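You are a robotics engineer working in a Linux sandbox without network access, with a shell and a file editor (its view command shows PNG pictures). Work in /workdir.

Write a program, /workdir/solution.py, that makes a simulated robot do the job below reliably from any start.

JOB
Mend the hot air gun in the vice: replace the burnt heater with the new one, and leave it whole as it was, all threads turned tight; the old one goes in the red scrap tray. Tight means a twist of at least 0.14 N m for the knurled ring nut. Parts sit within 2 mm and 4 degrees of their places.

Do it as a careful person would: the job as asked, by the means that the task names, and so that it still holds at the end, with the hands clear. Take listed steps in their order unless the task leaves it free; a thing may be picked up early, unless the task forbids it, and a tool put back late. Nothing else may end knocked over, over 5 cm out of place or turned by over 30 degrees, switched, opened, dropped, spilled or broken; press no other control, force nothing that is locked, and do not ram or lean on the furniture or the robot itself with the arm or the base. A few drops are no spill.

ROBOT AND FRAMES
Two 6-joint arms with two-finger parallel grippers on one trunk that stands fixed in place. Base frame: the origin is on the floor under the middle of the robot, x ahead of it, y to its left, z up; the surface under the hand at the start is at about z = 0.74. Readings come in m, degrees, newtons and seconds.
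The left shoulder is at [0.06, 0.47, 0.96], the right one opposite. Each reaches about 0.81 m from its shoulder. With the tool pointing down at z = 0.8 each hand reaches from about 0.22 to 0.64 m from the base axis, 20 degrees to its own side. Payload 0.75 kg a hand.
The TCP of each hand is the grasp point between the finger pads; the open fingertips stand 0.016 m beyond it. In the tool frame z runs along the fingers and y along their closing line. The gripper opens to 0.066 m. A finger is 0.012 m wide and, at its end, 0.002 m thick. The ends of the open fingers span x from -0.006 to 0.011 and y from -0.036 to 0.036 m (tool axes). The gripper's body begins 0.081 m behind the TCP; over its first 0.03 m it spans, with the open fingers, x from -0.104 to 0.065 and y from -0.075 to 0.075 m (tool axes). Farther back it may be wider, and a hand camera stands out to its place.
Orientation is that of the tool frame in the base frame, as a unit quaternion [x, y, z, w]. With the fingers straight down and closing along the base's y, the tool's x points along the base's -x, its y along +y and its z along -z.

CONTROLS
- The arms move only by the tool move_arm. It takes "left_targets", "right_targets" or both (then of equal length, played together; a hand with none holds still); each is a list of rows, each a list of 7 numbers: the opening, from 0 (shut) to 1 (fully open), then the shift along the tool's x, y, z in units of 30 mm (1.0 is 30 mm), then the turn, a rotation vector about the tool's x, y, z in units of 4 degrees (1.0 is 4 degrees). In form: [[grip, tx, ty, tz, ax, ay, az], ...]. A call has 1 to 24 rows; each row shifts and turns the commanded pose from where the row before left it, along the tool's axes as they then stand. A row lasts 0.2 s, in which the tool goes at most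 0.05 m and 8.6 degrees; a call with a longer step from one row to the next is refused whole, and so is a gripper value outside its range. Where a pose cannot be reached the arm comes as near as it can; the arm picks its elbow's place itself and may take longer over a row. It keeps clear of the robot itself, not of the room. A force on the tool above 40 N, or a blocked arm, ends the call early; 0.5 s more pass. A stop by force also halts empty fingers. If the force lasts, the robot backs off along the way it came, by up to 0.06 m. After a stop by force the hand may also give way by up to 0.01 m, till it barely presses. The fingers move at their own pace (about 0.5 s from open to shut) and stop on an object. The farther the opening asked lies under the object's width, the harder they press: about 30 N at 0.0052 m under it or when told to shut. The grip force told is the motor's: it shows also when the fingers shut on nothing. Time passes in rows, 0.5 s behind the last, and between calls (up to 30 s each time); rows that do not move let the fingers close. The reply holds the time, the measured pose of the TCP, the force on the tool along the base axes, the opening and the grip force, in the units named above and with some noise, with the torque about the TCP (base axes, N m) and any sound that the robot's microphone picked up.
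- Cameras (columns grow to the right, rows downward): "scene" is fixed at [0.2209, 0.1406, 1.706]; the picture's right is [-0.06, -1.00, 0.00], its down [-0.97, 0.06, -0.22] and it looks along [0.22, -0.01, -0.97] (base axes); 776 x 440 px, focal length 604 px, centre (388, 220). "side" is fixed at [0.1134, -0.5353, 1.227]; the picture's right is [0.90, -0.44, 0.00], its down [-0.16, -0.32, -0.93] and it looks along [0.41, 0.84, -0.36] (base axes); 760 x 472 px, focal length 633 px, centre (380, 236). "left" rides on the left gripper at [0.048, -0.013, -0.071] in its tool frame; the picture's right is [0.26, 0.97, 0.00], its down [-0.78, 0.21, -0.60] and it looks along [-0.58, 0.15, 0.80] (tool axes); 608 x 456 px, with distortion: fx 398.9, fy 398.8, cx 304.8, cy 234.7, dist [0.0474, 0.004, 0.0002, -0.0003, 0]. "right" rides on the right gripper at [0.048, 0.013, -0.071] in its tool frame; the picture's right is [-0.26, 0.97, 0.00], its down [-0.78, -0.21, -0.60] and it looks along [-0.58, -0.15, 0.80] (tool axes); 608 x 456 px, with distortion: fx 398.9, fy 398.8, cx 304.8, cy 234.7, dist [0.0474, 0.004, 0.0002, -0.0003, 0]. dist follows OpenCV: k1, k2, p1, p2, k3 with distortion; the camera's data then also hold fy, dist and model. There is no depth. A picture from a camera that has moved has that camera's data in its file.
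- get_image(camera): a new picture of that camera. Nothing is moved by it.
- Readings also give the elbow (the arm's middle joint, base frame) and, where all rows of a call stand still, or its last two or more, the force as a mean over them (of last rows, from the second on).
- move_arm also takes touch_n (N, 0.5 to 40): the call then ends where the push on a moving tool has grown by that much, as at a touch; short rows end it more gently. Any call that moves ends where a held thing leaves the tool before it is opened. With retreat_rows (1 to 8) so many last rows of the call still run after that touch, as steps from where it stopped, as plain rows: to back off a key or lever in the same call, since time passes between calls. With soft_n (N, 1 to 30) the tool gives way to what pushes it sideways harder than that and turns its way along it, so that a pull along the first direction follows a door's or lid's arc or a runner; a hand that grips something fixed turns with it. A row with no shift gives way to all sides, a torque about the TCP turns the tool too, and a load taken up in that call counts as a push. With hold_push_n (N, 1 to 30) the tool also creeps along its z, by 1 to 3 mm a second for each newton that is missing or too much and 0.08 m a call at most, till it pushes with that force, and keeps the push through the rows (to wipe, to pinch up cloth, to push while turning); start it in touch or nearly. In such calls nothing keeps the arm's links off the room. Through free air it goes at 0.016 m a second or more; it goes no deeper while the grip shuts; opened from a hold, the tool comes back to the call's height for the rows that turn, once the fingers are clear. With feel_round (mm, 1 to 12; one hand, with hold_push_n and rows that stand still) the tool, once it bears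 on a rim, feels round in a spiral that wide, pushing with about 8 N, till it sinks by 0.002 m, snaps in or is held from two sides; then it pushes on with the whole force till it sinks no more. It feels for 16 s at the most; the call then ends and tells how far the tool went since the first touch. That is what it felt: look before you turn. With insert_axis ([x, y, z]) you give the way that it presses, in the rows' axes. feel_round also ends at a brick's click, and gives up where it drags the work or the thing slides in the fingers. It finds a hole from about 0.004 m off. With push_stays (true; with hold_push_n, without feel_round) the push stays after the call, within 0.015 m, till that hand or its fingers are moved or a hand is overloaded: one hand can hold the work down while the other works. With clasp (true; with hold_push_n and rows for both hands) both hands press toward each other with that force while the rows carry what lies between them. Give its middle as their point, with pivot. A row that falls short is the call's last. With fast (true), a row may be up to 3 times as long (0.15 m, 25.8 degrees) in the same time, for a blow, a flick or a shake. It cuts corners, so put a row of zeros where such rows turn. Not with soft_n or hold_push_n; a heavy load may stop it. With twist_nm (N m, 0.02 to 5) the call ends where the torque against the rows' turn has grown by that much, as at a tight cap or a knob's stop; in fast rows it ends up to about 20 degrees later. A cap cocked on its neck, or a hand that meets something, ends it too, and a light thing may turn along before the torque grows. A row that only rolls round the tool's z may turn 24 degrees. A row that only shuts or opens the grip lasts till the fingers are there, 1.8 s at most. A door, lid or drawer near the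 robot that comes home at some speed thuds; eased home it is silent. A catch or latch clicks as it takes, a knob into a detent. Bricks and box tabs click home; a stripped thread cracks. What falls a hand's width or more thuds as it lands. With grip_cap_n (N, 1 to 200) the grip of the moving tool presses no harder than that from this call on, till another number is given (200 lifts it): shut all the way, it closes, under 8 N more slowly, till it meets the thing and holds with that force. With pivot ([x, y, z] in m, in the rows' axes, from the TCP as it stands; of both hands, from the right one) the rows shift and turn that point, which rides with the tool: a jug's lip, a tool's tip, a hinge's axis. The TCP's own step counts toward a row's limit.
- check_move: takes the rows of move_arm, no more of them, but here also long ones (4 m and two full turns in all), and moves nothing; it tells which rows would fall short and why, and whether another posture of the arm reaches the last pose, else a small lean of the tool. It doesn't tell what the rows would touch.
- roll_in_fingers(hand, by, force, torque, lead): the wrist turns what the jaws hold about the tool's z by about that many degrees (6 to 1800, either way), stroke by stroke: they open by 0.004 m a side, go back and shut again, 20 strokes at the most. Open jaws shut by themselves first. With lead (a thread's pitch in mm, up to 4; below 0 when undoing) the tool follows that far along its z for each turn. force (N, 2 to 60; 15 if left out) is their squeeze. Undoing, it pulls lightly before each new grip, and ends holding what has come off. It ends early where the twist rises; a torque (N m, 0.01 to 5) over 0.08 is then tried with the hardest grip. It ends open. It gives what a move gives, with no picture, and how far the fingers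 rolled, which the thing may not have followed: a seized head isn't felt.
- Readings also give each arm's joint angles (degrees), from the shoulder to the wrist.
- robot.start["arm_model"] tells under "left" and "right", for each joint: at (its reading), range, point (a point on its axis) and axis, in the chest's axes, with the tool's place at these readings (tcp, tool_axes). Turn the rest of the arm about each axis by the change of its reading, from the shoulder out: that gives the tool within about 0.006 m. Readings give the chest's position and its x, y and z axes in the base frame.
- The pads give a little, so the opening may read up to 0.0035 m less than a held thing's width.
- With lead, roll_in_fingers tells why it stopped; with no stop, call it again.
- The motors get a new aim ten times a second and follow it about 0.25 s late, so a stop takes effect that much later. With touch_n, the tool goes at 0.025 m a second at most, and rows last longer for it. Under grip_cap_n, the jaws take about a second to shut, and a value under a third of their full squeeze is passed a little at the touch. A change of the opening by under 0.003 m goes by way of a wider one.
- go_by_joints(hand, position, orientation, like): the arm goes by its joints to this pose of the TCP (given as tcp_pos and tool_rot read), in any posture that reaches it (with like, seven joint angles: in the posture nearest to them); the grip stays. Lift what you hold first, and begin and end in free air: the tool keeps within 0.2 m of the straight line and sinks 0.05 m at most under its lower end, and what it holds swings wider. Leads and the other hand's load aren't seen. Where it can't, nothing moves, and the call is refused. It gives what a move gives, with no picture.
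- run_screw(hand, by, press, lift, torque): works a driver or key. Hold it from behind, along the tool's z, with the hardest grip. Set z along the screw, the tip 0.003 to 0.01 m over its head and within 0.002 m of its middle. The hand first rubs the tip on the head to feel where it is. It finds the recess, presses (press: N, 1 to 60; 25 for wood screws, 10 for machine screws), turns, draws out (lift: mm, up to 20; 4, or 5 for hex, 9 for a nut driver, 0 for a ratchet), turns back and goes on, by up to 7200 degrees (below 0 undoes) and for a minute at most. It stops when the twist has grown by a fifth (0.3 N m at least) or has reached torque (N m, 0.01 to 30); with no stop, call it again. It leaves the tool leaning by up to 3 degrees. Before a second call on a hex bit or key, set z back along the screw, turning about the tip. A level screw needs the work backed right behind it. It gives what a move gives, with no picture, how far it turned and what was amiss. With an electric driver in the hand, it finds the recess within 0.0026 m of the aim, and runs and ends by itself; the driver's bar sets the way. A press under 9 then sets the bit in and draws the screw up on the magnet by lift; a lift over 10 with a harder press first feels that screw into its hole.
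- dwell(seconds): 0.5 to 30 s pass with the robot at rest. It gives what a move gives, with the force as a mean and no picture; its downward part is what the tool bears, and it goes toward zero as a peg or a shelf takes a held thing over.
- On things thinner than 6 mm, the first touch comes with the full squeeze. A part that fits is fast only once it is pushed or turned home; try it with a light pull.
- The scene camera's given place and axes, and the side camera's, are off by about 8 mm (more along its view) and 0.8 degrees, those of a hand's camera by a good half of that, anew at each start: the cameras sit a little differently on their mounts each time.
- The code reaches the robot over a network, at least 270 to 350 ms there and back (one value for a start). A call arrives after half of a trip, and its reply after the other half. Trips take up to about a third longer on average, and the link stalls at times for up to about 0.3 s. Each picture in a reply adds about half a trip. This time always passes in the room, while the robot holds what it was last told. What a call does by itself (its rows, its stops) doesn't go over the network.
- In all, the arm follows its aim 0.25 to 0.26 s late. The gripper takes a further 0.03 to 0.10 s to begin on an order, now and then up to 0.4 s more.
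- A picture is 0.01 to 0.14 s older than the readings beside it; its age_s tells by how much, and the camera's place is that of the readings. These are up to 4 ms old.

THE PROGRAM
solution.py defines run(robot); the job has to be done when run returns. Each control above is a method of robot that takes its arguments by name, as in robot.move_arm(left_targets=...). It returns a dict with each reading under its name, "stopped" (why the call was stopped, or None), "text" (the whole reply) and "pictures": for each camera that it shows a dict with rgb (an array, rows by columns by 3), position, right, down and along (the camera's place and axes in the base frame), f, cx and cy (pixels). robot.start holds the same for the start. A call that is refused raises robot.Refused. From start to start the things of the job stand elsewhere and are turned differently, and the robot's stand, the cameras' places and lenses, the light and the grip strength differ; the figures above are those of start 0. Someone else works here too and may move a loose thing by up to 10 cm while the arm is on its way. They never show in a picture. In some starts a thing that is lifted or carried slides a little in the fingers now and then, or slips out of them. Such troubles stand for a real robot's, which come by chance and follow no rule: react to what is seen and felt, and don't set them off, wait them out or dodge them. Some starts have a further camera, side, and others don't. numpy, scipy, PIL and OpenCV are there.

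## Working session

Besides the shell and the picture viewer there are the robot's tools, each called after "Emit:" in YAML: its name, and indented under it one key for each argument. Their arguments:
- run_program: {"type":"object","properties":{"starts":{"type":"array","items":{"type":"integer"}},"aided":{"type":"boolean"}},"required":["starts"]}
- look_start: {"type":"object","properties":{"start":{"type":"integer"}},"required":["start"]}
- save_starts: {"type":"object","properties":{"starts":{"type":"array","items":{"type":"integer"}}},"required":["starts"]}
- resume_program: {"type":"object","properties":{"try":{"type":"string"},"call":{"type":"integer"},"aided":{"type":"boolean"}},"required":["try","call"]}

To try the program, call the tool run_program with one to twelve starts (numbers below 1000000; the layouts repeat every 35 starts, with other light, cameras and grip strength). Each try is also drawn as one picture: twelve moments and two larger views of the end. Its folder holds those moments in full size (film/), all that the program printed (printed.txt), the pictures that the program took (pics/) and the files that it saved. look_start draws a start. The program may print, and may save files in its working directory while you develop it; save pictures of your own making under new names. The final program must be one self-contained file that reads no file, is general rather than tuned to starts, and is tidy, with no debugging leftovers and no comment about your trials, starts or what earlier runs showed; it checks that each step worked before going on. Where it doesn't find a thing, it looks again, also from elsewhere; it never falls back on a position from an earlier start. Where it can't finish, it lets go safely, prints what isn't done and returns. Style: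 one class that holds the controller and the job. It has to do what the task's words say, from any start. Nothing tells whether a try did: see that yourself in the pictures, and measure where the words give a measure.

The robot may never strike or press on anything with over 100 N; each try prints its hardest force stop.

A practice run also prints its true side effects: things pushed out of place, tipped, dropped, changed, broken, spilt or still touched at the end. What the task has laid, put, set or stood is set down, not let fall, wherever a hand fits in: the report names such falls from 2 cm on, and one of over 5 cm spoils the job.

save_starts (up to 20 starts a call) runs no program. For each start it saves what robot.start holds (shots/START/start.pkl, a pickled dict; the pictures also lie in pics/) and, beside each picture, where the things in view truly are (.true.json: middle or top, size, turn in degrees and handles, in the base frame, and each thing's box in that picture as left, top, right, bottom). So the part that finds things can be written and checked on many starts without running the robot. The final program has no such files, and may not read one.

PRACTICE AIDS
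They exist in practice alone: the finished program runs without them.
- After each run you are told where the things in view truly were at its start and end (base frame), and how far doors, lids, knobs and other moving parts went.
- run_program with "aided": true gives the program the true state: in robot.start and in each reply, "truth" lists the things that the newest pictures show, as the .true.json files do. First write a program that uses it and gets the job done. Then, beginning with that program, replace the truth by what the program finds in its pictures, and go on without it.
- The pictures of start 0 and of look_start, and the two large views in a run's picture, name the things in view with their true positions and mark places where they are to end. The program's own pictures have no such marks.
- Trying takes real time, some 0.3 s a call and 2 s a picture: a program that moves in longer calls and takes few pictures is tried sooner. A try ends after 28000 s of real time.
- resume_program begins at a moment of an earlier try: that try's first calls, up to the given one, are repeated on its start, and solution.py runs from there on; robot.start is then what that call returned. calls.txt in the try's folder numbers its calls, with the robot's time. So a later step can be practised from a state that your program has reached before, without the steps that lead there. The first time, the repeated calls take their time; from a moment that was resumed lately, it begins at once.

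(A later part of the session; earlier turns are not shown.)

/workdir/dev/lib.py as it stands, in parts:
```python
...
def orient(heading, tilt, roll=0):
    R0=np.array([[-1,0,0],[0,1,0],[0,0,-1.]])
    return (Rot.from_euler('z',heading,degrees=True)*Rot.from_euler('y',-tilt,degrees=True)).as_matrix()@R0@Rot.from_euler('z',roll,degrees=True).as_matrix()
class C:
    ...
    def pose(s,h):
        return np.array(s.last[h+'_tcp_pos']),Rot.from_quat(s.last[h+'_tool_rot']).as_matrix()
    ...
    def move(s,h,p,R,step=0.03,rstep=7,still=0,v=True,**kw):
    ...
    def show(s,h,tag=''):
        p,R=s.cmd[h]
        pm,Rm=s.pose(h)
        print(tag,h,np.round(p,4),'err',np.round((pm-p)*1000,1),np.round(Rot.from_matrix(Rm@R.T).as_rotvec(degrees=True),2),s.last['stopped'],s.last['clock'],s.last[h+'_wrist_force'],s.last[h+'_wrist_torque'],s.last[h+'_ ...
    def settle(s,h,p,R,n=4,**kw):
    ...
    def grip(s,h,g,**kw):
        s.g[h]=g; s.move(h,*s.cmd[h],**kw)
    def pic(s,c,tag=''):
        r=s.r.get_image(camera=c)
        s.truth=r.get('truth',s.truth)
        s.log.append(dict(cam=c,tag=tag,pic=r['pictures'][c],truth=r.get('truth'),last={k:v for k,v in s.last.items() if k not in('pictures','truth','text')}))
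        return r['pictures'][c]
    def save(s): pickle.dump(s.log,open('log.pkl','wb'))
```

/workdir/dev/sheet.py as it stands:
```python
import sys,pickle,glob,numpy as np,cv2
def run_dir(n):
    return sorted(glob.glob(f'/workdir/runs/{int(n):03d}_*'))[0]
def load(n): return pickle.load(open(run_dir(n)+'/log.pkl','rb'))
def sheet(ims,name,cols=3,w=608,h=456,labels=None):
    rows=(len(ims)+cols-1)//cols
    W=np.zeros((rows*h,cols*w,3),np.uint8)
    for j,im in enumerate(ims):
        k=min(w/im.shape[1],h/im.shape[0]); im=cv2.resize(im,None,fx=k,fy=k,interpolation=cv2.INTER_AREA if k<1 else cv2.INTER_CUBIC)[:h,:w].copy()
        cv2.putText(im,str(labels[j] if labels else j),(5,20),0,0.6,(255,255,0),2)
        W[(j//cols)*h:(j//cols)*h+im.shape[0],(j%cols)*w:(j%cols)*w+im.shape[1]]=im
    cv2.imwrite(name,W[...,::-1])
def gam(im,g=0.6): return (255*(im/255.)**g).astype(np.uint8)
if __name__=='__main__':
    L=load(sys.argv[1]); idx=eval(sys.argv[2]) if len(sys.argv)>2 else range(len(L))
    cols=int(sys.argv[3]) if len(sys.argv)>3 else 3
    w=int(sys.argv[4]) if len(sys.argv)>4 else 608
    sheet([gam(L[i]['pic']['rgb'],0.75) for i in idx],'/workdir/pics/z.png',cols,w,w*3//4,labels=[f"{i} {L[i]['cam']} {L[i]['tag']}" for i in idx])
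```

```bash
cd /workdir; ls runs; cat runs/006*/printed.txt | cut -c1-260;  python3 dev/sheet.py 6 "range(len(L))" 4 480
```

```text
003_start0
004_start0
005_start0
006_start0
['clock: 25.6', 'left_tcp_pos: [0.4545, 0.1048, 0.8573]', 'left_tool_rot: [0.344, 0.939, -0.001, 0.0]', 'left_wrist_force: [-1.1, -1.1, 6.8]', 'left_mean force: [2.62, -2.42, 8.64]', 'left_wrist_torque: [-0.32, -0.15, 0.0]', 'left_finger_gap: 0.0349', 'left_gr
move left [0.4519 0.1064 0.852 ] err [ 2.9 -1.2  5.3] [ 0.11 -0.04 -0.24] None 27.0 [-1.3, 1.0, 5.5] [-0.23, -0.3, 0.03] 0.0458 0.0
roll 80 left [0.4519 0.1064 0.858 ] err [2.3 3.9 0.5] [0.84 0.61 0.93] None 28.6 [-4.7, 7.2, 2.5] [-0.22, 0.06, 0.05] 0.0458 0.0
[42.4, 43.0, 0.0, 62.6, -0.2, 75.4, -76.7]
move left [0.4519 0.1064 0.858 ] err [3.7 3.4 0.5] [0.6  0.34 0.16] None 30.1 [4.4, -1.3, 5.6] [0.22, 0.35, 0.04] 0.0339 23.4
roll -160 left [0.4519 0.1064 0.8587] err [ 1.4 -0.5  0.5] [ 0.02  0.62 -1.83] None 32.5 [0.7, 1.3, 4.8] [-0.03, 0.77, -0.29] 0.0339 23.8
[42.6, 43.0, 0.0, 62.4, 0.5, 75.0, 80.6]
{'name': 'knurled ring nut', 'centre': [0.455, 0.105, 0.85], 'size': [0.036, 0.036, 0.015], 'yaw': 51.0, 'tilt': 0, 'foot_top_z': [0.843, 0.858]} {'name': 'steel heater tube', 'centre': [0.453, 0.105, 0.891], 'size': [0.027, 0.027, 0.086], 'yaw': -48.0, 'tilt'
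move left [0.4519 0.1064 0.8787] err [  0.8  -0.3 -18.3] [ 0.44  1.14 -0.12] None 34.4 [-0.5, 0.5, -20.9] [-0.51, -0.32, 0.0] 0.0342 24.4
[0.4527 0.1061 0.8604]
move left [0.4519 0.1064 0.8587] err [ 1.6 -0.7  1.1] [ 0.34  0.73 -0.23] None 35.8 [7.0, -7.4, 8.2] [0.18, 0.27, -0.02] 0.0339 24.0
move left [0.4519 0.1064 0.8587] err [ 1.9 -0.6  1. ] [ 0.38  0.63 -0.23] None 37.0 [4.4, -4.6, 6.1] [0.13, 0.13, 0.0] 0.0458 0.2
roll 160 left [0.4519 0.1064 0.8587] err [ 3.3  2.2 -0.1] [0.48 0.54 0.77] None 39.5 [4.3, -1.8, 4.2] [-0.14, 0.13, 0.04] 0.0458 0.1
[42.5, 43.1, 0.0, 62.3, -0.1, 75.3, -76.7]
move left [0.4519 0.1064 0.8587] err [ 2.9  2.5 -0.3] [0.44 0.39 0.1 ] None 41.1 [5.7, -3.6, 7.1] [0.15, 0.22, 0.06] 0.0339 23.0
roll -160 left [0.4519 0.1064 0.8594] err [ 0.7 -0.9 -0.5] [ 0.17  0.55 -1.83] None 43.5 [2.3, -1.0, 4.3] [0.09, 0.98, -0.31] 0.0339 22.7
[42.8, 43.1, 0.0, 62.4, 0.3, 75.0, 80.8]
{'name': 'knurled ring nut', 'centre': [0.455, 0.105, 0.851], 'size': [0.036, 0.036, 0.015], 'yaw': -159.0, 'tilt': 0, 'foot_top_z': [0.843, 0.858]} {'name': 'steel heater tube', 'centre': [0.452, 0.105, 0.892], 'size': [0.027, 0.027, 0.086], 'yaw': -19.0, 'ti
move left [0.4519 0.1064 0.8794] err [  0.2  -1.  -18.4] [ 0.66  1.21 -0.38] None 45.4 [-1.6, 1.5, -21.0] [-0.46, -0.36, -0.02] 0.0342 23.3
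[0.4521 0.1054 0.861 ]
move left [0.4519 0.1064 0.8594] err [ 0.9 -1.2  1.1] [ 0.45  0.77 -0.38] None 46.9 [6.1, -6.8, 8.5] [0.17, 0.23, -0.03] 0.0339 22.9
move left [0.4519 0.1064 0.8594] err [ 1.  -0.8  0.7] [ 0.45  0.77 -0.38] None 48.1 [-1.0, -0.6, 1.6] [0.09, 0.12, 0.0] 0.0458 0.0
roll 160 left [0.4519 0.1064 0.8594] err [ 3.1  2.  -1.1] [0.6  0.34 0.83] None 50.5 [-0.1, 1.0, 2.0] [-0.2, -0.06, 0.02] 0.0458 0.0
[42.5, 43.2, 0.0, 62.3, -0.2, 75.2, -76.7]
move left [0.4519 0.1064 0.8594] err [ 2.4  1.7 -1.2] [0.42 0.64 0.  ] None 52.1 [4.6, -2.5, 5.0] [0.15, 0.31, -0.02] 0.0342 22.7
roll -160 left [0.4519 0.1064 0.8601] err [-0.2 -1.6 -1.6] [ 0.09  0.76 -1.72] None 54.5 [-1.1, 0.2, 0.1] [0.01, 0.54, -0.22] 0.0339 22.8
[42.8, 43.2, 0.0, 62.3, 0.5, 75.2, 81.0]
{'name': 'knurled ring nut', 'centre': [0.455, 0.105, 0.852], 'size': [0.036, 0.036, 0.015], 'yaw': -5.0, 'tilt': 0, 'foot_top_z': [0.844, 0.859]} {'name': 'steel heater tube', 'centre': [0.451, 0.105, 0.892], 'size': [0.027, 0.027, 0.086], 'yaw': -6.0, 'tilt'
move left [0.4519 0.1064 0.8801] err [ -0.7  -1.7 -18.2] [ 0.62  1.32 -0.38] None 56.5 [-2.6, 0.8, -21.5] [-0.5, -0.45, 0.02] 0.0342 23.3
[0.4512 0.1047 0.8619]
move left [0.4519 0.1064 0.8601] err [ 0.2 -1.7  1.2] [ 0.2   0.8  -0.38] None 57.9 [7.7, -7.0, 8.4] [0.13, 0.25, 0.04] 0.0339 22.4
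move left [0.4519 0.1064 0.8601] err [ 0.2 -1.   0.5] [ 0.23  0.7  -0.12] None 59.4 [2.2, -3.2, 1.7] [0.03, 0.13, 0.01] 0.0458 0.1
roll 160 left [0.4519 0.1064 0.8601] err [1.1 0.8 0.4] [0.48 0.54 0.51] None 61.9 [1.3, -0.9, 4.9] [0.01, -0.05, 0.04] 0.0458 0.1
[42.8, 43.0, 0.0, 62.2, -0.1, 75.6, -76.7]
move left [0.4519 0.1064 0.8601] err [ 1.4 -0.1  0.5] [0.38 0.48 0.  ] None 63.3 [-7.4, 7.7, -1.1] [-0.4, -0.53, 0.02] 0.0346 23.4
roll -160 left [0.4519 0.1064 0.8608] err [ 0.  -1.9 -0.2] [ 0.13  0.66 -1.1 ] None 65.7 [-0.4, -1.4, -0.8] [0.16, 0.17, -0.07] 0.0342 22.0
[42.9, 43.0, 0.0, 62.2, 0.3, 75.4, 81.7]
{'name': 'knurled ring nut', 'centre': [0.455, 0.105, 0.852], 'size': [0.036, 0.036, 0.015], 'yaw': 150.0, 'tilt': 0, 'foot_top_z': [0.845, 0.86]} {'name': 'steel heater tube', 'centre': [0.455, 0.105, 0.891], 'size': [0.027, 0.027, 0.086], 'yaw': -6.0, 'tilt'
move left [0.4519 0.1064 0.8808] err [ -0.8  -1.9 -18. ] [ 0.48  1.03 -0.48] None 67.6 [-3.4, 0.1, -21.6] [-0.52, -0.48, 0.0] 0.0342 21.6
[0.4511 0.1045 0.8628]
move left [0.4519 0.1064 0.8608] err [-0.3 -2.2  1.4] [ 0.3   0.84 -0.38] None 69.0 [4.8, -5.4, 9.3] [0.08, 0.19, 0.01] 0.0339 21.4
move left [0.4519 0.1064 0.8608] err [ 0.6 -1.7  1.1] [ 0.45  0.77 -0.38] None 70.2 [3.6, -2.6, 2.0] [0.14, 0.19, 0.04] 0.0461 0.1
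roll 160 left [0.4519 0.1064 0.8608] err [ 1.1  1.1 -2.8] [0.52 0.7  0.51] None 72.7 [0.4, -0.4, 0.2] [0.01, -0.04, -0.02] 0.0461 0.1
[42.7, 43.2, 0.0, 62.3, 0.1, 75.4, -77.0]
move left [0.4519 0.1064 0.8608] err [ 1.6  0.7 -2.8] [0.48 0.54 0.16] None 73.9 [-5.6, 5.2, -0.2] [-0.22, 0.0, 0.01] 0.0349 23.5
roll -160 left [0.4519 0.1064 0.8615] err [-0.7 -2.2 -3.5] [ 0.2   0.8  -1.32] None 76.3 [-5.3, 3.8, -0.7] [0.01, -0.01, -0.06] 0.0342 21.9
[42.9, 43.3, 0.0, 62.1, 0.5, 75.4, 81.4]
{'name': 'knurled ring nut', 'centre': [0.455, 0.105, 0.853], 'size': [0.036, 0.036, 0.015], 'yaw': -58.0, 'tilt': 0, 'foot_top_z': [0.845, 0.86]} {'name': 'steel heater tube', 'centre': [0.451, 0.104, 0.892], 'size': [0.027, 0.027, 0.086], 'yaw': -7.0, 'tilt'
move left [0.4519 0.1064 0.8815] err [ -1.7  -2.7 -18.2] [ 0.65  1.58 -0.59] None 78.2 [-5.0, 0.8, -21.4] [-0.57, -0.45, -0.04] 0.0342 21.4
[0.4502 0.1037 0.8633]
move left [0.4519 0.1064 0.8615] err [-1.2 -2.7  1.3] [ 0.33  1.1  -0.59] None 79.7 [4.3, -7.4, 9.2] [0.14, 0.21, 0.02] 0.0339 21.0
move left [0.4519 0.1064 0.8615] err [ 0.5 -1.  -1.7] [ 0.49  0.67 -0.23] None 80.9 [4.9, -5.8, 4.6] [0.14, 0.08, -0.02] 0.0461 0.0
roll 160 left [0.4519 0.1064 0.8615] err [ 1.4  0.7 -1.1] [0.37 0.74 0.51] None 83.3 [4.8, -3.4, 5.9] [0.02, -0.03, 0.04] 0.0461 0.0
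[42.6, 43.1, 0.0, 62.1, 0.1, 75.7, -76.9]
move left [0.4519 0.1064 0.8615] err [ 2.3  1.1 -0.9] [0.48 0.54 0.  ] None 84.7 [3.4, -1.4, 4.3] [0.18, 0.22, 0.0] 0.0346 23.1
roll -160 left [0.4519 0.1064 0.8622] err [-0.7 -2.2 -1.3] [ 0.05  0.87 -1.32] None 87.2 [0.4, -2.2, -0.8] [0.21, 0.25, -0.04] 0.0346 22.4
[42.9, 43.0, 0.0, 62.1, 0.6, 75.6, 81.4]
{'name': 'knurled ring nut', 'centre': [0.455, 0.105, 0.853], 'size': [0.036, 0.036, 0.015], 'yaw': 93.0, 'tilt': 0, 'foot_top_z': [0.846, 0.861]} {'name': 'steel heater tube', 'centre': [0.455, 0.105, 0.891], 'size': [0.027, 0.027, 0.086], 'yaw': 36.0, 'tilt'
move left [0.4519 0.1064 0.8822] err [ -1.9  -2.8 -18.1] [ 0.36  1.35 -0.48] None 89.0 [-2.3, 0.4, -23.1] [-0.68, -0.36, -0.03] 0.0342 21.9
[0.45   0.1036 0.8641]
move left [0.4519 0.1064 0.8622] err [-0.7 -2.8  1.3] [ 0.05  0.87 -0.38] None 90.5 [5.7, -8.6, 9.2] [0.17, 0.23, -0.01] 0.0339 21.3
move left [0.4519 0.1064 0.8622] err [ 0.2 -0.6  0.1] [ 0.2   0.8  -0.27] None 91.7 [3.2, -3.1, 1.4] [0.07, 0.16, 0.01] 0.0461 0.0
roll 160 left [0.4519 0.1064 0.8622] err [ 0.9  0.8 -0.2] [0.52 0.7  0.16] None 94.3 [-2.8, 3.0, 1.0] [-0.01, 0.01, 0.04] 0.0461 0.0
[42.7, 42.9, 0.0, 62.0, 0.0, 75.9, -77.2]
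move left [0.4519 0.1064 0.8622] err [ 1.4  0.2 -0.2] [0.38 0.48 0.  ] None 95.8 [-0.8, 0.4, -0.1] [0.01, 0.24, -0.03] 0.0349 23.0
roll -160 left [0.4519 0.1064 0.8629] err [ 0.2 -1.2 -1.1] [ 0.27  0.59 -1.1 ] None 98.2 [0.9, -2.0, -0.3] [0.14, 0.23, -0.06] 0.0349 22.9
[42.8, 42.9, 0.0, 62.0, 0.3, 75.6, 81.6]
{'name': 'knurled ring nut', 'centre': [0.455, 0.105, 0.854], 'size': [0.036, 0.036, 0.015], 'yaw': -109.0, 'tilt': 0, 'foot_top_z': [0.847, 0.862]} {'name': 'steel heater tube', 'centre': [0.455, 0.105, 0.891], 'size': [0.027, 0.027, 0.086], 'yaw': 36.0, 'til
move left [0.4519 0.1064 0.8829] err [ -0.1  -1.3 -18.4] [ 0.59  1.07 -0.48] None 100.1 [-1.6, 0.2, -22.4] [-0.55, -0.46, -0.08] 0.0349 23.4
[0.4518 0.1051 0.8645]
move left [0.4519 0.1064 0.8629] err [ 0.5 -1.5  1.1] [ 0.45  0.77 -0.48] None 101.5 [6.6, -7.2, 8.3] [0.15, 0.2, -0.02] 0.0349 23.1
move left [0.4519 0.1064 0.8629] err [ 0.7 -1.2  0.8] [ 0.49  0.67 -0.23] None 102.7 [2.1, -2.9, 0.7] [0.05, 0.13, 0.0] 0.0458 0.0
roll 160 left [0.4519 0.1064 0.8629] err [ 0.3  0.  -2. ] [0.47 0.8  0.26] None 105.2 [-2.0, 0.9, 0.2] [0.05, -0.04, -0.02] 0.0458 0.0
[42.7, 43.0, 0.0, 62.0, 0.2, 75.9, -77.1]
{'name': 'knurled ring nut', 'centre': [0.455, 0.105, 0.854], 'size': [0.036, 0.036, 0.015], 'yaw': -108.0, 'tilt': 0, 'foot_top_z': [0.847, 0.862]} {'name': 'steel heater tube', 'centre': [0.455, 0.105, 0.891], 'size': [0.027, 0.027, 0.086], 'yaw': 36.0, 'til
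```

View /workdir/pics/z.png

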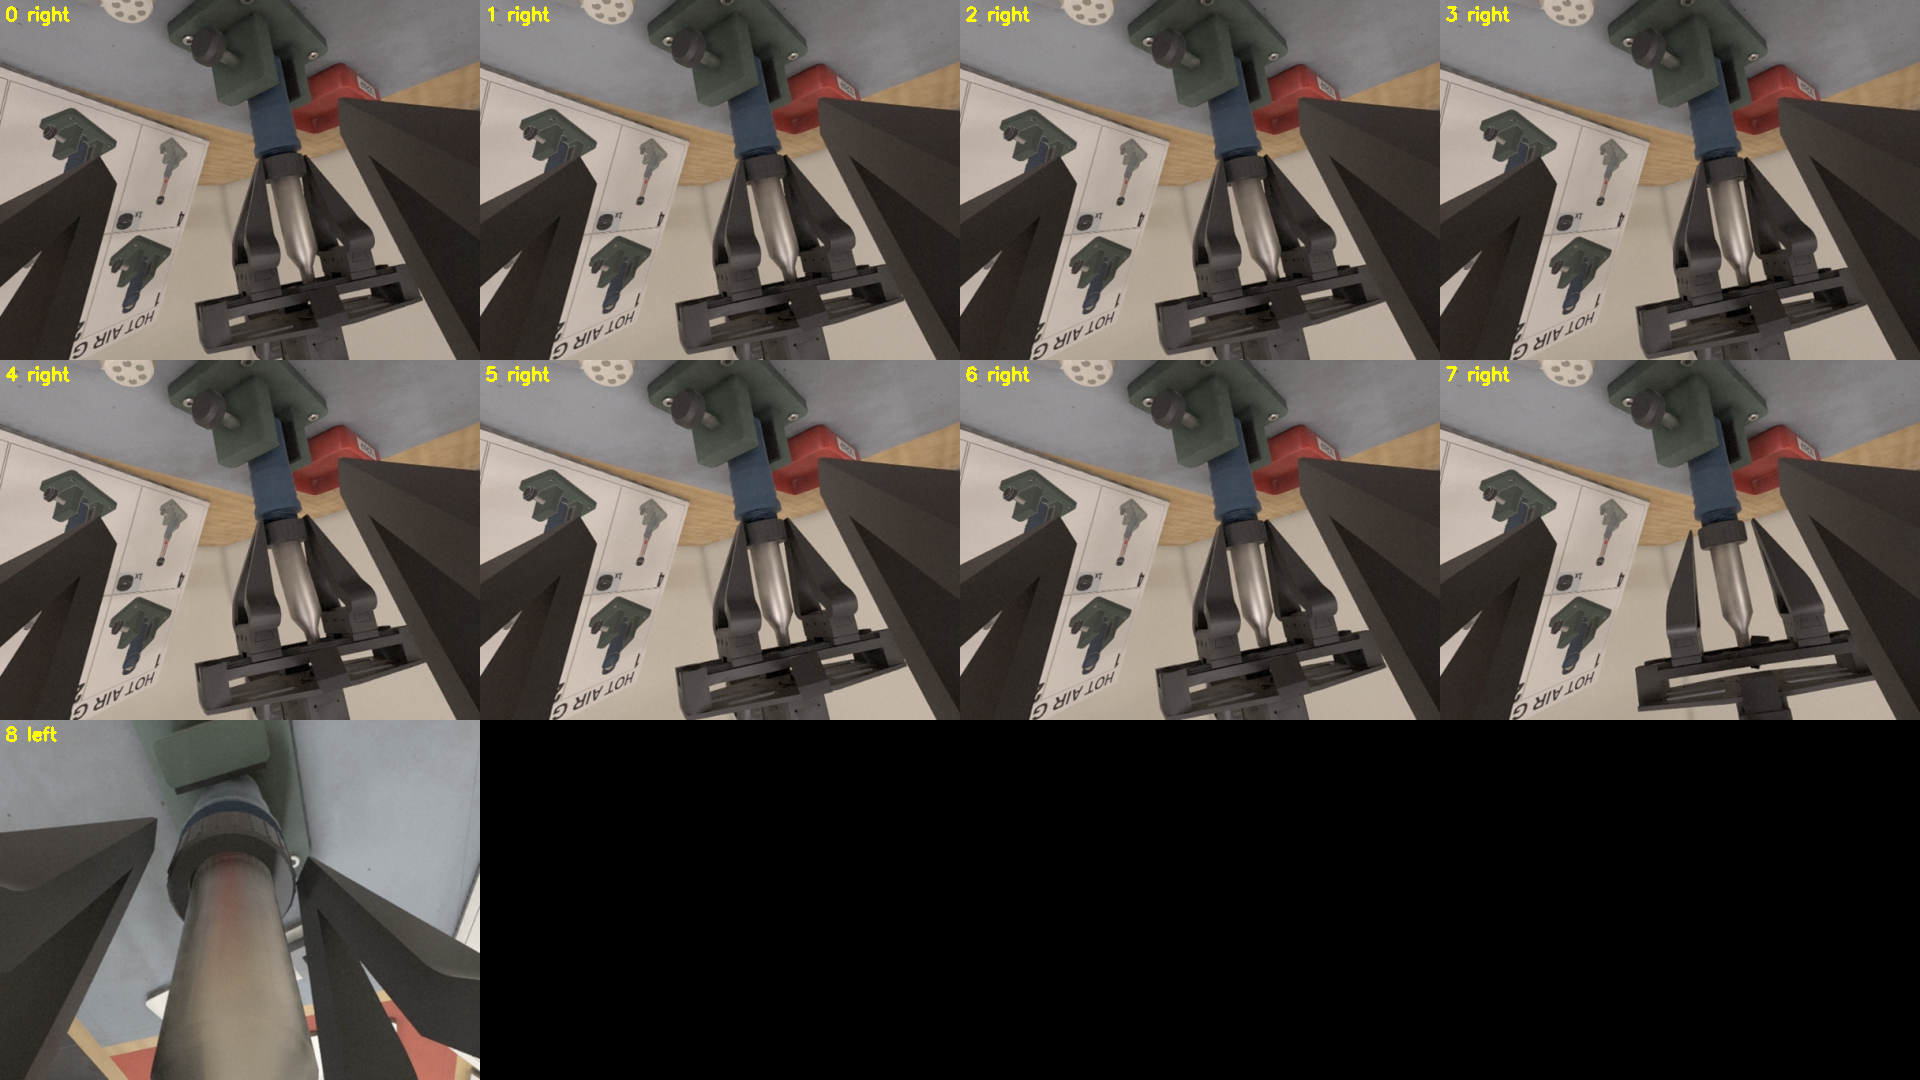

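```bash
cd /workdir; cat >> dev/lib.py <<'E'
    def roll(c,a,dz=0,h='left',v=False,**kw):
        n=int(np.ceil(abs(a)/20))
        rows=[[c.g[h],0,0,-dz/n/0.03,0,0,a/n/4]]*n
        c.last=c.r.move_arm(**{h+'_targets':rows},**kw)
        p,R=c.cmd[h]; c.cmd[h]=(p-R[:,2]*dz,R@Rot.from_euler('z',a,degrees=True).as_matrix())
        if v: c.show(h,f'roll {a}')
    def tr(c,*names):
        o=[]
        for t in c.truth:
            if any(n in t['name'] for n in names) and 'centre' in t: o.append(f"{t['name']} {t['centre']} y{t['yaw']:.0f} t{t['tilt']} {t['foot_top_z']}")
        print(' | '.join(o))
    def extra(c):
        e=[l for l in c.last['text'].split('\n') if not l.startswith(('right','chest','left','clock'))]
        if e: print(e)
E
cat > solution.py <<'E'
import sys; sys.path.insert(0,'/workdir/dev')
from lib import *
def run(robot):
    c=C(robot)
    c.cmd['left']=(np.array([0.4519,0.1064,0.8629]),orient(-40,0,80))
    c.move('left',[0.4519,0.1064,0.866],orient(-40,0,80),v=False)
    for i in range(7):
        c.grip('left',0,grip_cap_n=25,v=False)
        c.roll(-160,0.0007); c.extra()
        p,R=c.cmd['left']
        c.move('left',p+[0,0,0.015],R,step=0.01,v=False); c.extra()
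        c.pic('right'); c.tr('nut','tube')
        print(c.pose('left')[0],c.last['left_wrist_force'])
        if c.last['left_wrist_force'][2]>-10: break
        c.move('left',p,R,step=0.01,v=False)
        c.grip('left',0.7,v=False)
        c.roll(160)
    c.move('left',p+[0,0,0.04],R,step=0.01)
    c.pic('right');c.pic('left')
    c.tr('nut','tube')
    c.save()
E
```

```text
(no output)
```

Emit:
resume_program:
  try: "006_start0"
  call: 70
  aided: true

```text
start 0: the program ran to its end; ended at 114 s after 8 calls; force stops 0; side effects: hg nut is still touched; picture: runs/007_start0/film.png
truly, at the start (base frame, m): steel heater tube middle [0.455, 0.105, 0.891], turned -90.0 degrees; new heater middle [0.421, -0.043, 0.782], turned -74.0 degrees; knurled ring nut middle [0.455, 0.105, 0.85], turned -90.0 degrees; scrap top [0.465, 0.275, 0.744], turned -87.0 degrees; earpiece middle [0.373, -0.163, 0.754], turned -95.0 degrees; heater stand middle [0.421, -0.043, 0.753], turned -74.0 degrees; red scrap tray middle [0.465, 0.275, 0.754], turned -87.0 degrees; wide camera middle [0.433, -0.163, 0.755], turned -98.0 degrees; main camera middle [0.373, -0.225, 0.755], turned -84.0 degrees; main board middle [0.433, -0.221, 0.754], turned -87.0 degrees; front camera middle [0.373, -0.283, 0.754], turned -86.0 degrees; small parts board middle [0.445, -0.225, 0.746], turned -90.0 degrees; main board cover middle [0.505, -0.195, 0.752], turned -93.0 degrees; copper shield can middle [0.433, -0.283, 0.752], turned -94.0 degrees; vibration motor middle [0.505, -0.275, 0.754], turned -90.0 degrees
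truly, at the end (base frame, m): steel heater tube middle [0.453, 0.107, 0.892], turned 30.0 degrees; new heater middle [0.421, -0.043, 0.782], turned -74.0 degrees; knurled ring nut middle [0.453, 0.108, 0.879], turned 55.0 degrees; scrap top [0.465, 0.275, 0.744], turned -87.0 degrees; heater stand middle [0.421, -0.043, 0.753], turned -74.0 degrees; main board middle [0.433, -0.221, 0.754], turned -87.0 degrees; red scrap tray middle [0.465, 0.275, 0.754], turned -87.0 degrees; main camera middle [0.373, -0.225, 0.755], turned -84.0 degrees; main board cover middle [0.505, -0.195, 0.752], turned -93.0 degrees; small parts board middle [0.445, -0.225, 0.746], turned -90.0 degrees; hot air gun leaflet middle [0.703, 0.036, 0.873], turned -101.0 degrees; copper shield can middle [0.433, -0.283, 0.752], turned -94.0 degrees; vibration motor middle [0.505, -0.275, 0.754], turned -90.0 degrees; empty phone frame middle [0.465, -0.45, 0.754], turned -90.0 degrees
steel heater tube [0.453, 0.106, 0.891] y36 t2 [0.848, 0.935] | knurled ring nut [0.454, 0.106, 0.861] y55 t5 [0.852, 0.87]
[0.4502 0.105  0.8686] [-0.1, -0.3, -4.4]
move left [0.4519 0.1064 0.9067] err [ -2.9  -0.2 -22.2] [ 1.75  2.22 -0.38] None 113.2 [-0.6, 0.3, -5.3] [-0.19, -0.15, 0.03] 0.0339 23.0
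steel heater tube [0.453, 0.107, 0.892] y30 t3 [0.848, 0.935] | knurled ring nut [0.453, 0.108, 0.878] y55 t6 [0.869, 0.888]
```

```bash
cd /workdir; tail -5 runs/006*/calls.txt; python3 dev/sheet.py 7 "range(len(L)-3,len(L))" 3
```

```text
68 101.5 s move_arm
69 102.7 s move_arm
70 105.2 s move_arm
71 105.5 s get_image
72 106.0 s get_image
```

View /workdir/pics/z.png

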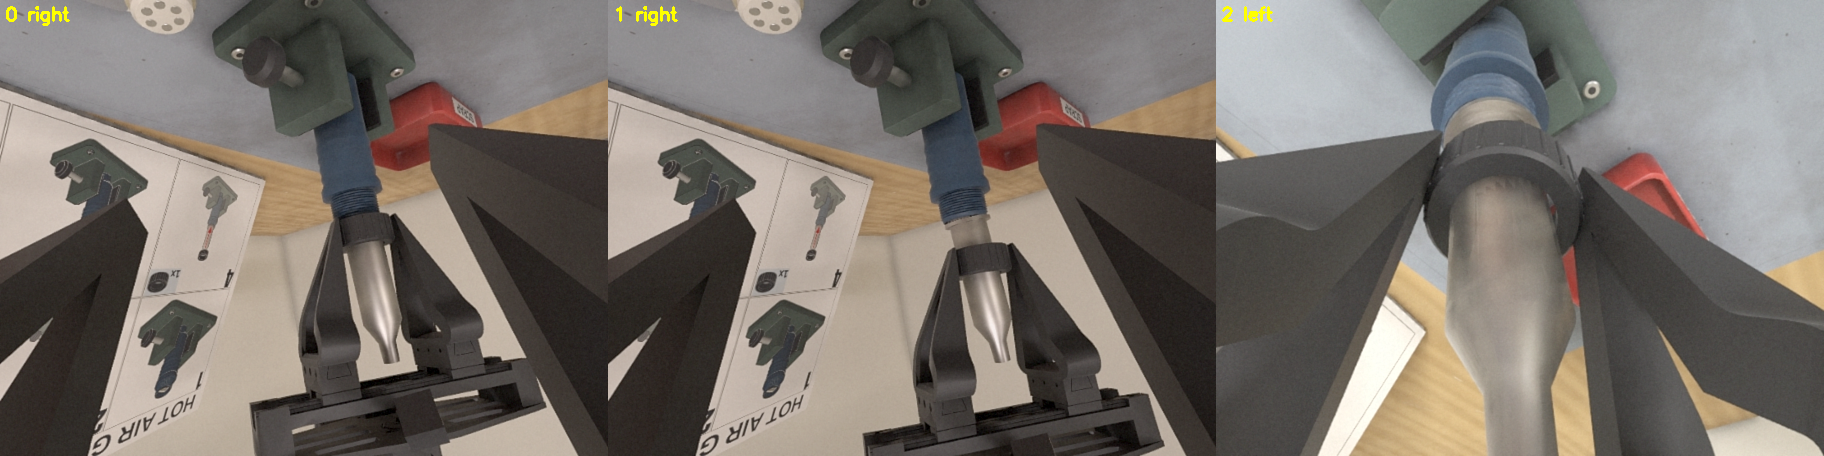

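```bash
cd /workdir; tail -2 runs/007*/calls.txt; cat > solution.py <<'E'
import sys; sys.path.insert(0,'/workdir/dev')
from lib import *
def run(robot):
    c=C(robot)
    c.cmd['left']=(np.array([0.4519,0.1064,0.9067]),orient(-40,0,-80)); c.g['left']=0
    c.move('left',[0.456,0.104,0.99],orient(-40,0,-80),step=0.01)
    c.pic('right'); c.tr('nut','tube')
    c.settle('left',[0.34,0.24,0.95],orient(-40,0))
    c.settle('left',[0.34,0.24,0.775],orient(-40,0))
    p,R=c.cmd['left']; c.move('left',p-[0,0,0.018],R,step=0.005); c.pic('left'); c.tr('nut','tube')
    c.grip('left',0.9,v=False); c.extra()
    c.settle('left',[0.31,0.26,0.83],orient(-40,0)); c.pic('left')
    c.move('left',[0.34,0.24,0.99],orient(-40,0),v=False)
    c.settle('left',[0.455,0.105,0.97],orient(-40,0)); c.pic('left'); c.pic('right')
    c.settle('left',[0.455,0.105,0.905],orient(-40,0))
    c.grip('left',0,grip_cap_n=20); c.pic('left'); c.tr('nut','tube')
    p,R=c.cmd['left']; c.move('left',p+[0,0,0.05],R,step=0.01);c.pic('left'); c.pic('right');c.tr('tube','burnt')
    c.move('left',p+[0,0,0.10],R,step=0.01);c.pic('left'); c.pic('right');c.tr('tube','burnt')
    c.move('left',[0.32,0.15,1.0],orient(-40,0),v=False)
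    c.settle('left',[0.32,0.15,0.815],orient(-40,0));c.tr('tube')
    p,R=c.cmd['left']; c.move('left',p-[0,0,0.02],R,step=0.005); c.pic('left'); c.tr('tube')
    c.grip('left',0.9,v=False); c.extra()
    c.move('left',[0.32,0.15,0.99],orient(-40,0),v=False)
    c.settle('left',[0.40,0.15,0.96],orient(-40,0)); c.pic('left')
    c.settle('left',[0.455,0.105,0.94],orient(0,0)); c.pic('left')
    c.settle('left',[0.455,0.105,0.895],orient(0,0))
    c.grip('left',0,grip_cap_n=25); c.pic('left'); c.pic('right'); c.tr('burnt','tube')
    p,R=c.cmd['left']
    for dz in (0.015,0.025,0.035,0.05):
        c.move('left',p+[0,0,dz],R,step=0.005); c.extra(); c.pic('right'); c.tr('burnt')
    c.pic('left')
    print([t for t in c.truth if 'burnt' in t['name']])
    c.save()
E
```

```text
77 113.5 s get_image
78 114.0 s get_image
```

Emit:
resume_program:
  try: "007_start0"
  call: 76
  aided: true

```text
start 0: the program ran to its end; ended at 202 s after 76 calls; force stops 0; side effects: hg burnt is still touched; picture: runs/008_start0/film.png
truly, at the start (base frame, m): steel heater tube middle [0.455, 0.105, 0.891], turned -90.0 degrees; new heater middle [0.421, -0.043, 0.782], turned -74.0 degrees; knurled ring nut middle [0.455, 0.105, 0.85], turned -90.0 degrees; scrap top [0.465, 0.275, 0.744], turned -87.0 degrees; earpiece middle [0.373, -0.163, 0.754], turned -95.0 degrees; heater stand middle [0.421, -0.043, 0.753], turned -74.0 degrees; red scrap tray middle [0.465, 0.275, 0.754], turned -87.0 degrees; wide camera middle [0.433, -0.163, 0.755], turned -98.0 degrees; main camera middle [0.373, -0.225, 0.755], turned -84.0 degrees; main board middle [0.433, -0.221, 0.754], turned -87.0 degrees; front camera middle [0.373, -0.283, 0.754], turned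 -86.0 degrees; small parts board middle [0.445, -0.225, 0.746], turned -90.0 degrees; main board cover middle [0.505, -0.195, 0.752], turned -93.0 degrees; copper shield can middle [0.433, -0.283, 0.752], turned -94.0 degrees; vibration motor middle [0.505, -0.275, 0.754], turned -90.0 degrees
truly, at the end (base frame, m): steel heater tube middle [0.321, 0.149, 0.783], turned 32.0 degrees; new heater middle [0.421, -0.043, 0.782], turned -74.0 degrees; knurled ring nut middle [0.343, 0.239, 0.747], turned -27.0 degrees; burnt heater middle [0.455, 0.104, 0.913], turned -90.0 degrees; scrap top [0.465, 0.275, 0.744], turned -87.0 degrees; heater stand middle [0.421, -0.043, 0.753], turned -74.0 degrees; main board middle [0.433, -0.221, 0.754], turned -87.0 degrees; main camera middle [0.373, -0.225, 0.755], turned -84.0 degrees; main board cover middle [0.505, -0.195, 0.752], turned -93.0 degrees; small parts board middle [0.445, -0.225, 0.746], turned -90.0 degrees; red scrap tray middle [0.465, 0.275, 0.754], turned -87.0 degrees; hot air gun leaflet middle [0.703, 0.036, 0.873], turned -101.0 degrees; copper shield can middle [0.433, -0.283, 0.752], turned -94.0 degrees; vibration motor middle [0.505, -0.275, 0.754], turned -90.0 degrees; empty phone frame middle [0.465, -0.45, 0.754], turned -90.0 degrees
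, 0.891] y34 t2 [0.848, 0.935] | knurled ring nut [0.343, 0.239, 0.747] y-27 t0 [0.74, 0.755]
move left [0.4541 0.1045 0.9627] err [  0.2   0.2 -18.7] [ 1.59  1.98 -0.48] None 157.2 [-1.1, 2.2, -4.9] [-0.19, -0.12, 0.02] 0.0208 17.1
steel heater tube [0.456, 0.105, 0.935] y35 t3 [0.891, 0.979] | burnt heater [0.456, 0.106, 0.872] y-91 t2 [0.838, 0.906]
move left [0.4541 0.1045 1.0127] err [ 0.2 -0.1  1.8] [ 0.13  0.31 -0.48] None 160.0 [-11.1, 10.6, -5.5] [-0.19, -0.09, 0.01] 0.0208 18.0
steel heater tube [0.456, 0.105, 1.005] y36 t4 [0.961, 1.049] | burnt heater [0.455, 0.105, 0.872] y-91 t0 [0.839, 0.905]
settle left [0.32  0.15  0.815] 1 [ 0.  -0.2 -0.8] [-0.04 -0.11 -0.24] [50.9, 25.3, 0.0, 104.6, 0.0, 50.2, 10.7]
steel heater tube [0.456, 0.105, 1.005] y36 t4 [0.961, 1.049]
move left [0.3168 0.1496 0.7857] err [ 2.8 -0.4  8.4] [-0.11  0.04 -0.37] None 168.0 [0.5, -1.3, 2.4] [0.18, 0.13, -0.02] 0.0208 17.8
steel heater tube [0.32, 0.149, 0.784] y32 t2 [0.74, 0.828]
settle left [0.4  0.15 0.96] 3 [-0.1  0.8 -2.9] [0.37 0.35 0.01] [43.2, 23.3, 0.0, 77.3, 0.0, 79.9, 3.2]
settle left [0.455 0.105 0.94 ] 3 [-0.8  1.1 -5.8] [0.46 0.69 0.  ] [42.7, 40.4, 0.0, 52.6, 0.1, 87.9, 42.6]
settle left [0.455 0.105 0.895] 3 [-0.5  0.5 -5. ] [0.46 0.34 0.  ] [42.8, 41.6, 0.0, 59.0, -0.1, 79.9, 42.8]
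move left [0.4543 0.1027 0.9023] err [  0.2   1.5 -10.7] [ 1.26  1.72 -0.23] None 192.1 [6.7, -5.7, -0.9] [0.11, 0.13, -0.02] 0.0163 23.3
steel heater tube [0.321, 0.149, 0.783] y32 t0 [0.74, 0.826] | burnt heater [0.455, 0.104, 0.872] y-91 t2 [0.839, 0.906]
move left [0.4543 0.1027 0.9173] err [ -0.8   2.1 -17.8] [ 1.61  2.06 -0.11] None 194.7 [-1.8, 1.8, -4.7] [-0.17, -0.15, 0.0] 0.0163 22.0
burnt heater [0.454, 0.105, 0.88] y-91 t2 [0.847, 0.914]
move left [0.4543 0.1027 0.9273] err [ -0.5   1.9 -19.2] [ 1.72  2.18 -0.11] None 196.6 [-0.7, 0.3, -5.8] [-0.15, -0.16, -0.01] 0.0163 22.6
burnt heater [0.454, 0.105, 0.889] y-91 t3 [0.855, 0.922]
move left [0.4543 0.1027 0.9373] err [ -0.2   1.5 -20.6] [ 1.84  2.29 -0.11] None 198.5 [-0.7, 0.2, -5.2] [-0.15, -0.18, -0.01] 0.0163 22.7
burnt heater [0.455, 0.105, 0.898] y-91 t3 [0.864, 0.931]
move left [0.4543 0.1027 0.9523] err [  0.3   1.1 -20.1] [ 1.84  2.29 -0.11] None 200.6 [-1.2, 0.7, -4.8] [-0.15, -0.13, 0.01] 0.0163 22.9
burnt heater [0.455, 0.104, 0.913] y-90 t3 [0.879, 0.947]
[{'name': 'burnt heater', 'centre': [0.455, 0.104, 0.913], 'size': [0.018, 0.018, 0.066], 'yaw': -90.0, 'tilt': 3, 'foot_top_z': [0.88, 0.947]}]
```

```bash
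cd /workdir; head -c 2500 runs/008*/printed.txt; python3 dev/sheet.py 8 "[1,2,4,5,6,9,11,12,13,14,17,19]" 4 480
```

```text
move left [0.456 0.104 0.99 ] err [ 0.3 -0.9  1.6] [ 0.24  0.33 -0.27] None 115.8 [-12.4, 10.9, -4.8] [-0.17, -0.1, -0.04] 0.0339 22.8
steel heater tube [0.454, 0.106, 0.891] y30 t0 [0.848, 0.934] | knurled ring nut [0.46, 0.104, 0.984] y57 t5 [0.975, 0.993]
settle left [0.34 0.24 0.95] 2 [ 0.   0.9 -0.4] [-0.11  0.04 -0.24] [39.3, 4.1, 0.0, 106.5, 0.1, 69.4, -1.1]
settle left [0.34  0.24  0.775] 3 [-2.   1.  -1.9] [0.48 0.31 0.23] [39.6, 24.2, 0.0, 117.7, -0.3, 38.7, -0.1]
move left [0.3375 0.2395 0.7527] err [1.1 1.3 7. ] [0.16 0.43 0.39] None 129.4 [-2.7, 2.1, 3.6] [0.13, 0.24, 0.07] 0.0339 22.6
steel heater tube [0.454, 0.106, 0.891] y30 t0 [0.848, 0.934] | knurled ring nut [0.341, 0.237, 0.751] y-27 t2 [0.743, 0.76]
settle left [0.31 0.26 0.83] 3 [-0.7 -0.1  1.1] [-0.05 -0.47  0.01] [40.2, 10.6, 0.0, 124.6, -0.3, 44.4, 0.4]
settle left [0.455 0.105 0.97 ] 3 [-1.3  0.1 -3.8] [0.12 0.32 0.23] [42.8, 40.0, 0.0, 47.3, 0.2, 93.1, 2.9]
settle left [0.455 0.105 0.905] 3 [-1.1  1.7 -7. ] [ 0.49  0.68 -0.13] [42.7, 41.3, 0.0, 58.0, 0.1, 81.5, 2.5]
move left [0.4541 0.1045 0.9127] err [ -1.2  -0.4 -11.5] [ 1.    1.71 -0.44] None 154.7 [9.8, -10.3, 2.8] [0.12, 0.28, 0.02] 0.0208 17.5
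steel heater tube [0.454, 0.105, 0.891] y34 t2 [0.848, 0.935] | knurled ring nut [0.343, 0.239, 0.747] y-27 t0 [0.74, 0.755]
move left [0.4541 0.1045 0.9627] err [  0.2   0.2 -18.7] [ 1.59  1.98 -0.48] None 157.2 [-1.1, 2.2, -4.9] [-0.19, -0.12, 0.02] 0.0208 17.1
steel heater tube [0.456, 0.105, 0.935] y35 t3 [0.891, 0.979] | burnt heater [0.456, 0.106, 0.872] y-91 t2 [0.838, 0.906]
move left [0.4541 0.1045 1.0127] err [ 0.2 -0.1  1.8] [ 0.13  0.31 -0.48] None 160.0 [-11.1, 10.6, -5.5] [-0.19, -0.09, 0.01] 0.0208 18.0
steel heater tube [0.456, 0.105, 1.005] y36 t4 [0.961, 1.049] | burnt heater [0.455, 0.105, 0.872] y-91 t0 [0.839, 0.905]
settle left [0.32  0.15  0.815] 1 [ 0.  -0.2 -0.8] [-0.04 -0.11 -0.24] [50.9, 25.3, 0.0, 104.6, 0.0, 50.2, 10.7]
steel heater tube [0.456, 0.105, 1.005] y36 t4 [0.961, 1.049]
move left [0.3168 0.1496 0.7857] err [ 2.8 -0.4  8.4] [-0.11  0.04 -0.37] None 168.0 [0.5, -1.3, 2.4] [0.18, 0.13, -0.02] 0.0208 17.8
steel heater tube [0.32, 0.149, 0.784] y32 t2 [0.74, 0.828]
settle left [0.4  0.15 0.96] 3 [-0.1  0.8 -2.9] [0.37 0.35 0.01] [43.2, 23.3, 0.0, 77.3, 0.0, 79.9, 3.2]
settle left [0.455 0.105 0.94 ] 3 [-0.8  1.1 -5.8] [0.46 0.69 0.  ] [42.7, 40.4, 0.0, 52.6, 0.1, 87.9, 42.6]
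settle left [0.455 0.105 0.895] 3 [-0.5  0.5 -5. ] [0.46 0.34 0.  ] [42.8,
```

View /workdir/pics/z.png

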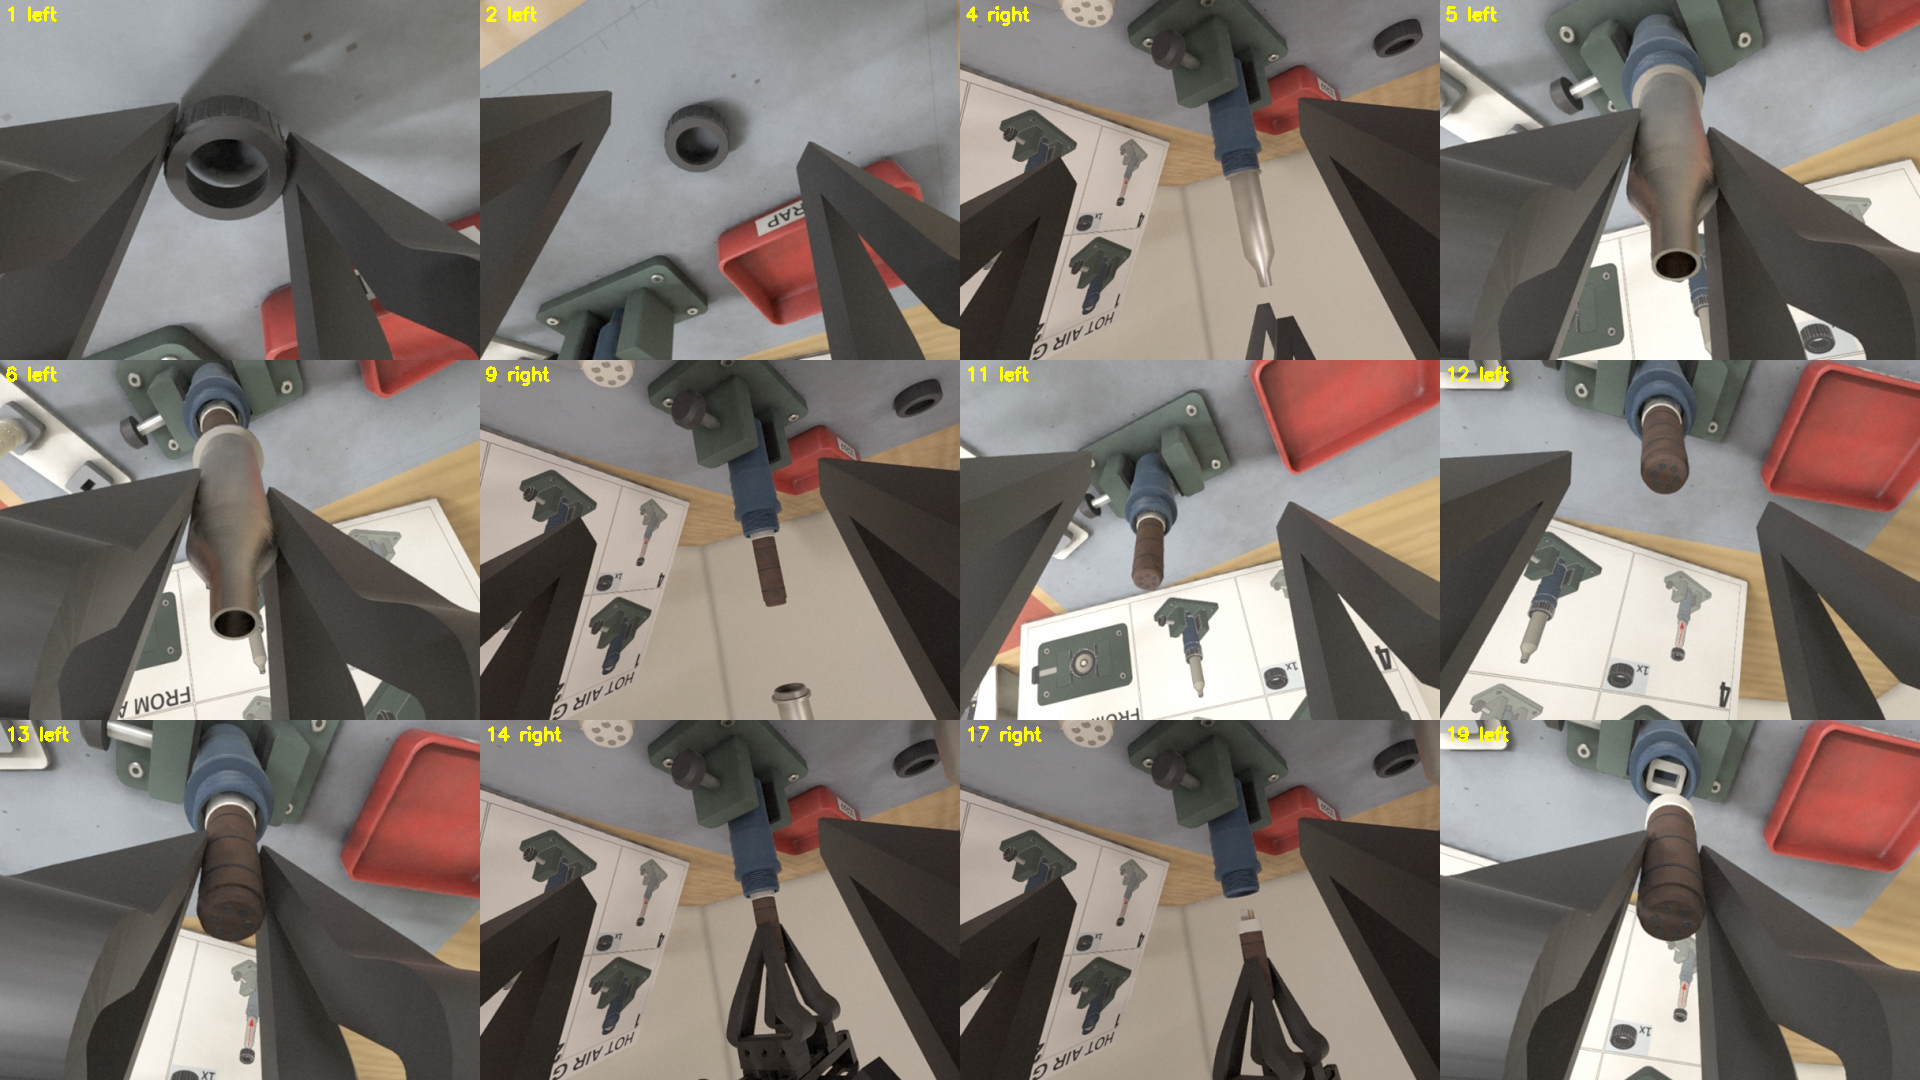

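```bash
cd /workdir; tail -1 runs/008*/calls.txt; cat > solution.py <<'E'
import sys; sys.path.insert(0,'/workdir/dev')
from lib import *
def run(robot):
    c=C(robot)
    c.cmd['left']=(np.array([0.4543,0.1027,0.9523]),orient(0,0)); c.g['left']=0
    c.cmd['right']=c.pose('right')
    c.move('left',[0.4543,0.1027,0.975],orient(0,0))
    c.settle('right',[0.425,0.03,0.875],orient(65,55)); c.pic('right'); c.tr('burnt')
    c.roll(-60); c.pic('right'); c.tr('burnt')
    c.roll(120); c.pic('right'); c.tr('burnt')
    c.roll(-60)
    c.move('right',[0.36,-0.1,0.92],orient(65,45),v=False)
    c.move('left',[0.465,0.275,0.97],orient(0,0),v=False)
    c.settle('left',[0.465,0.275,0.825],orient(0,0)); c.pic('left'); c.tr('burnt')
    p,R=c.cmd['left']; c.move('left',p-[0,0,0.028],R,step=0.005); c.pic('left'); c.tr('burnt')
    c.grip('left',1,v=False); c.extra(); c.pic('left'); c.tr('burnt')
    c.move('left',[0.465,0.275,0.95],orient(0,0),v=False)
    c.settle('left',[0.445,0.105,0.90],orient(0,0)); c.pic('left')
    c.settle('left',[0.475,0.105,0.875],orient(0,-10)); c.pic('left')
    c.settle('left',[0.455,0.09,0.875],orient(-60,0)); c.pic('left')
    c.settle('left',[0.39,0.15,0.87],orient(-40,15)); c.pic('left')
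    c.move('left',[0.35,0.25,0.98],orient(-40,0),v=False);c.pic('scene')
    c.save()
E
```

```text
152 201.4 s get_image
```

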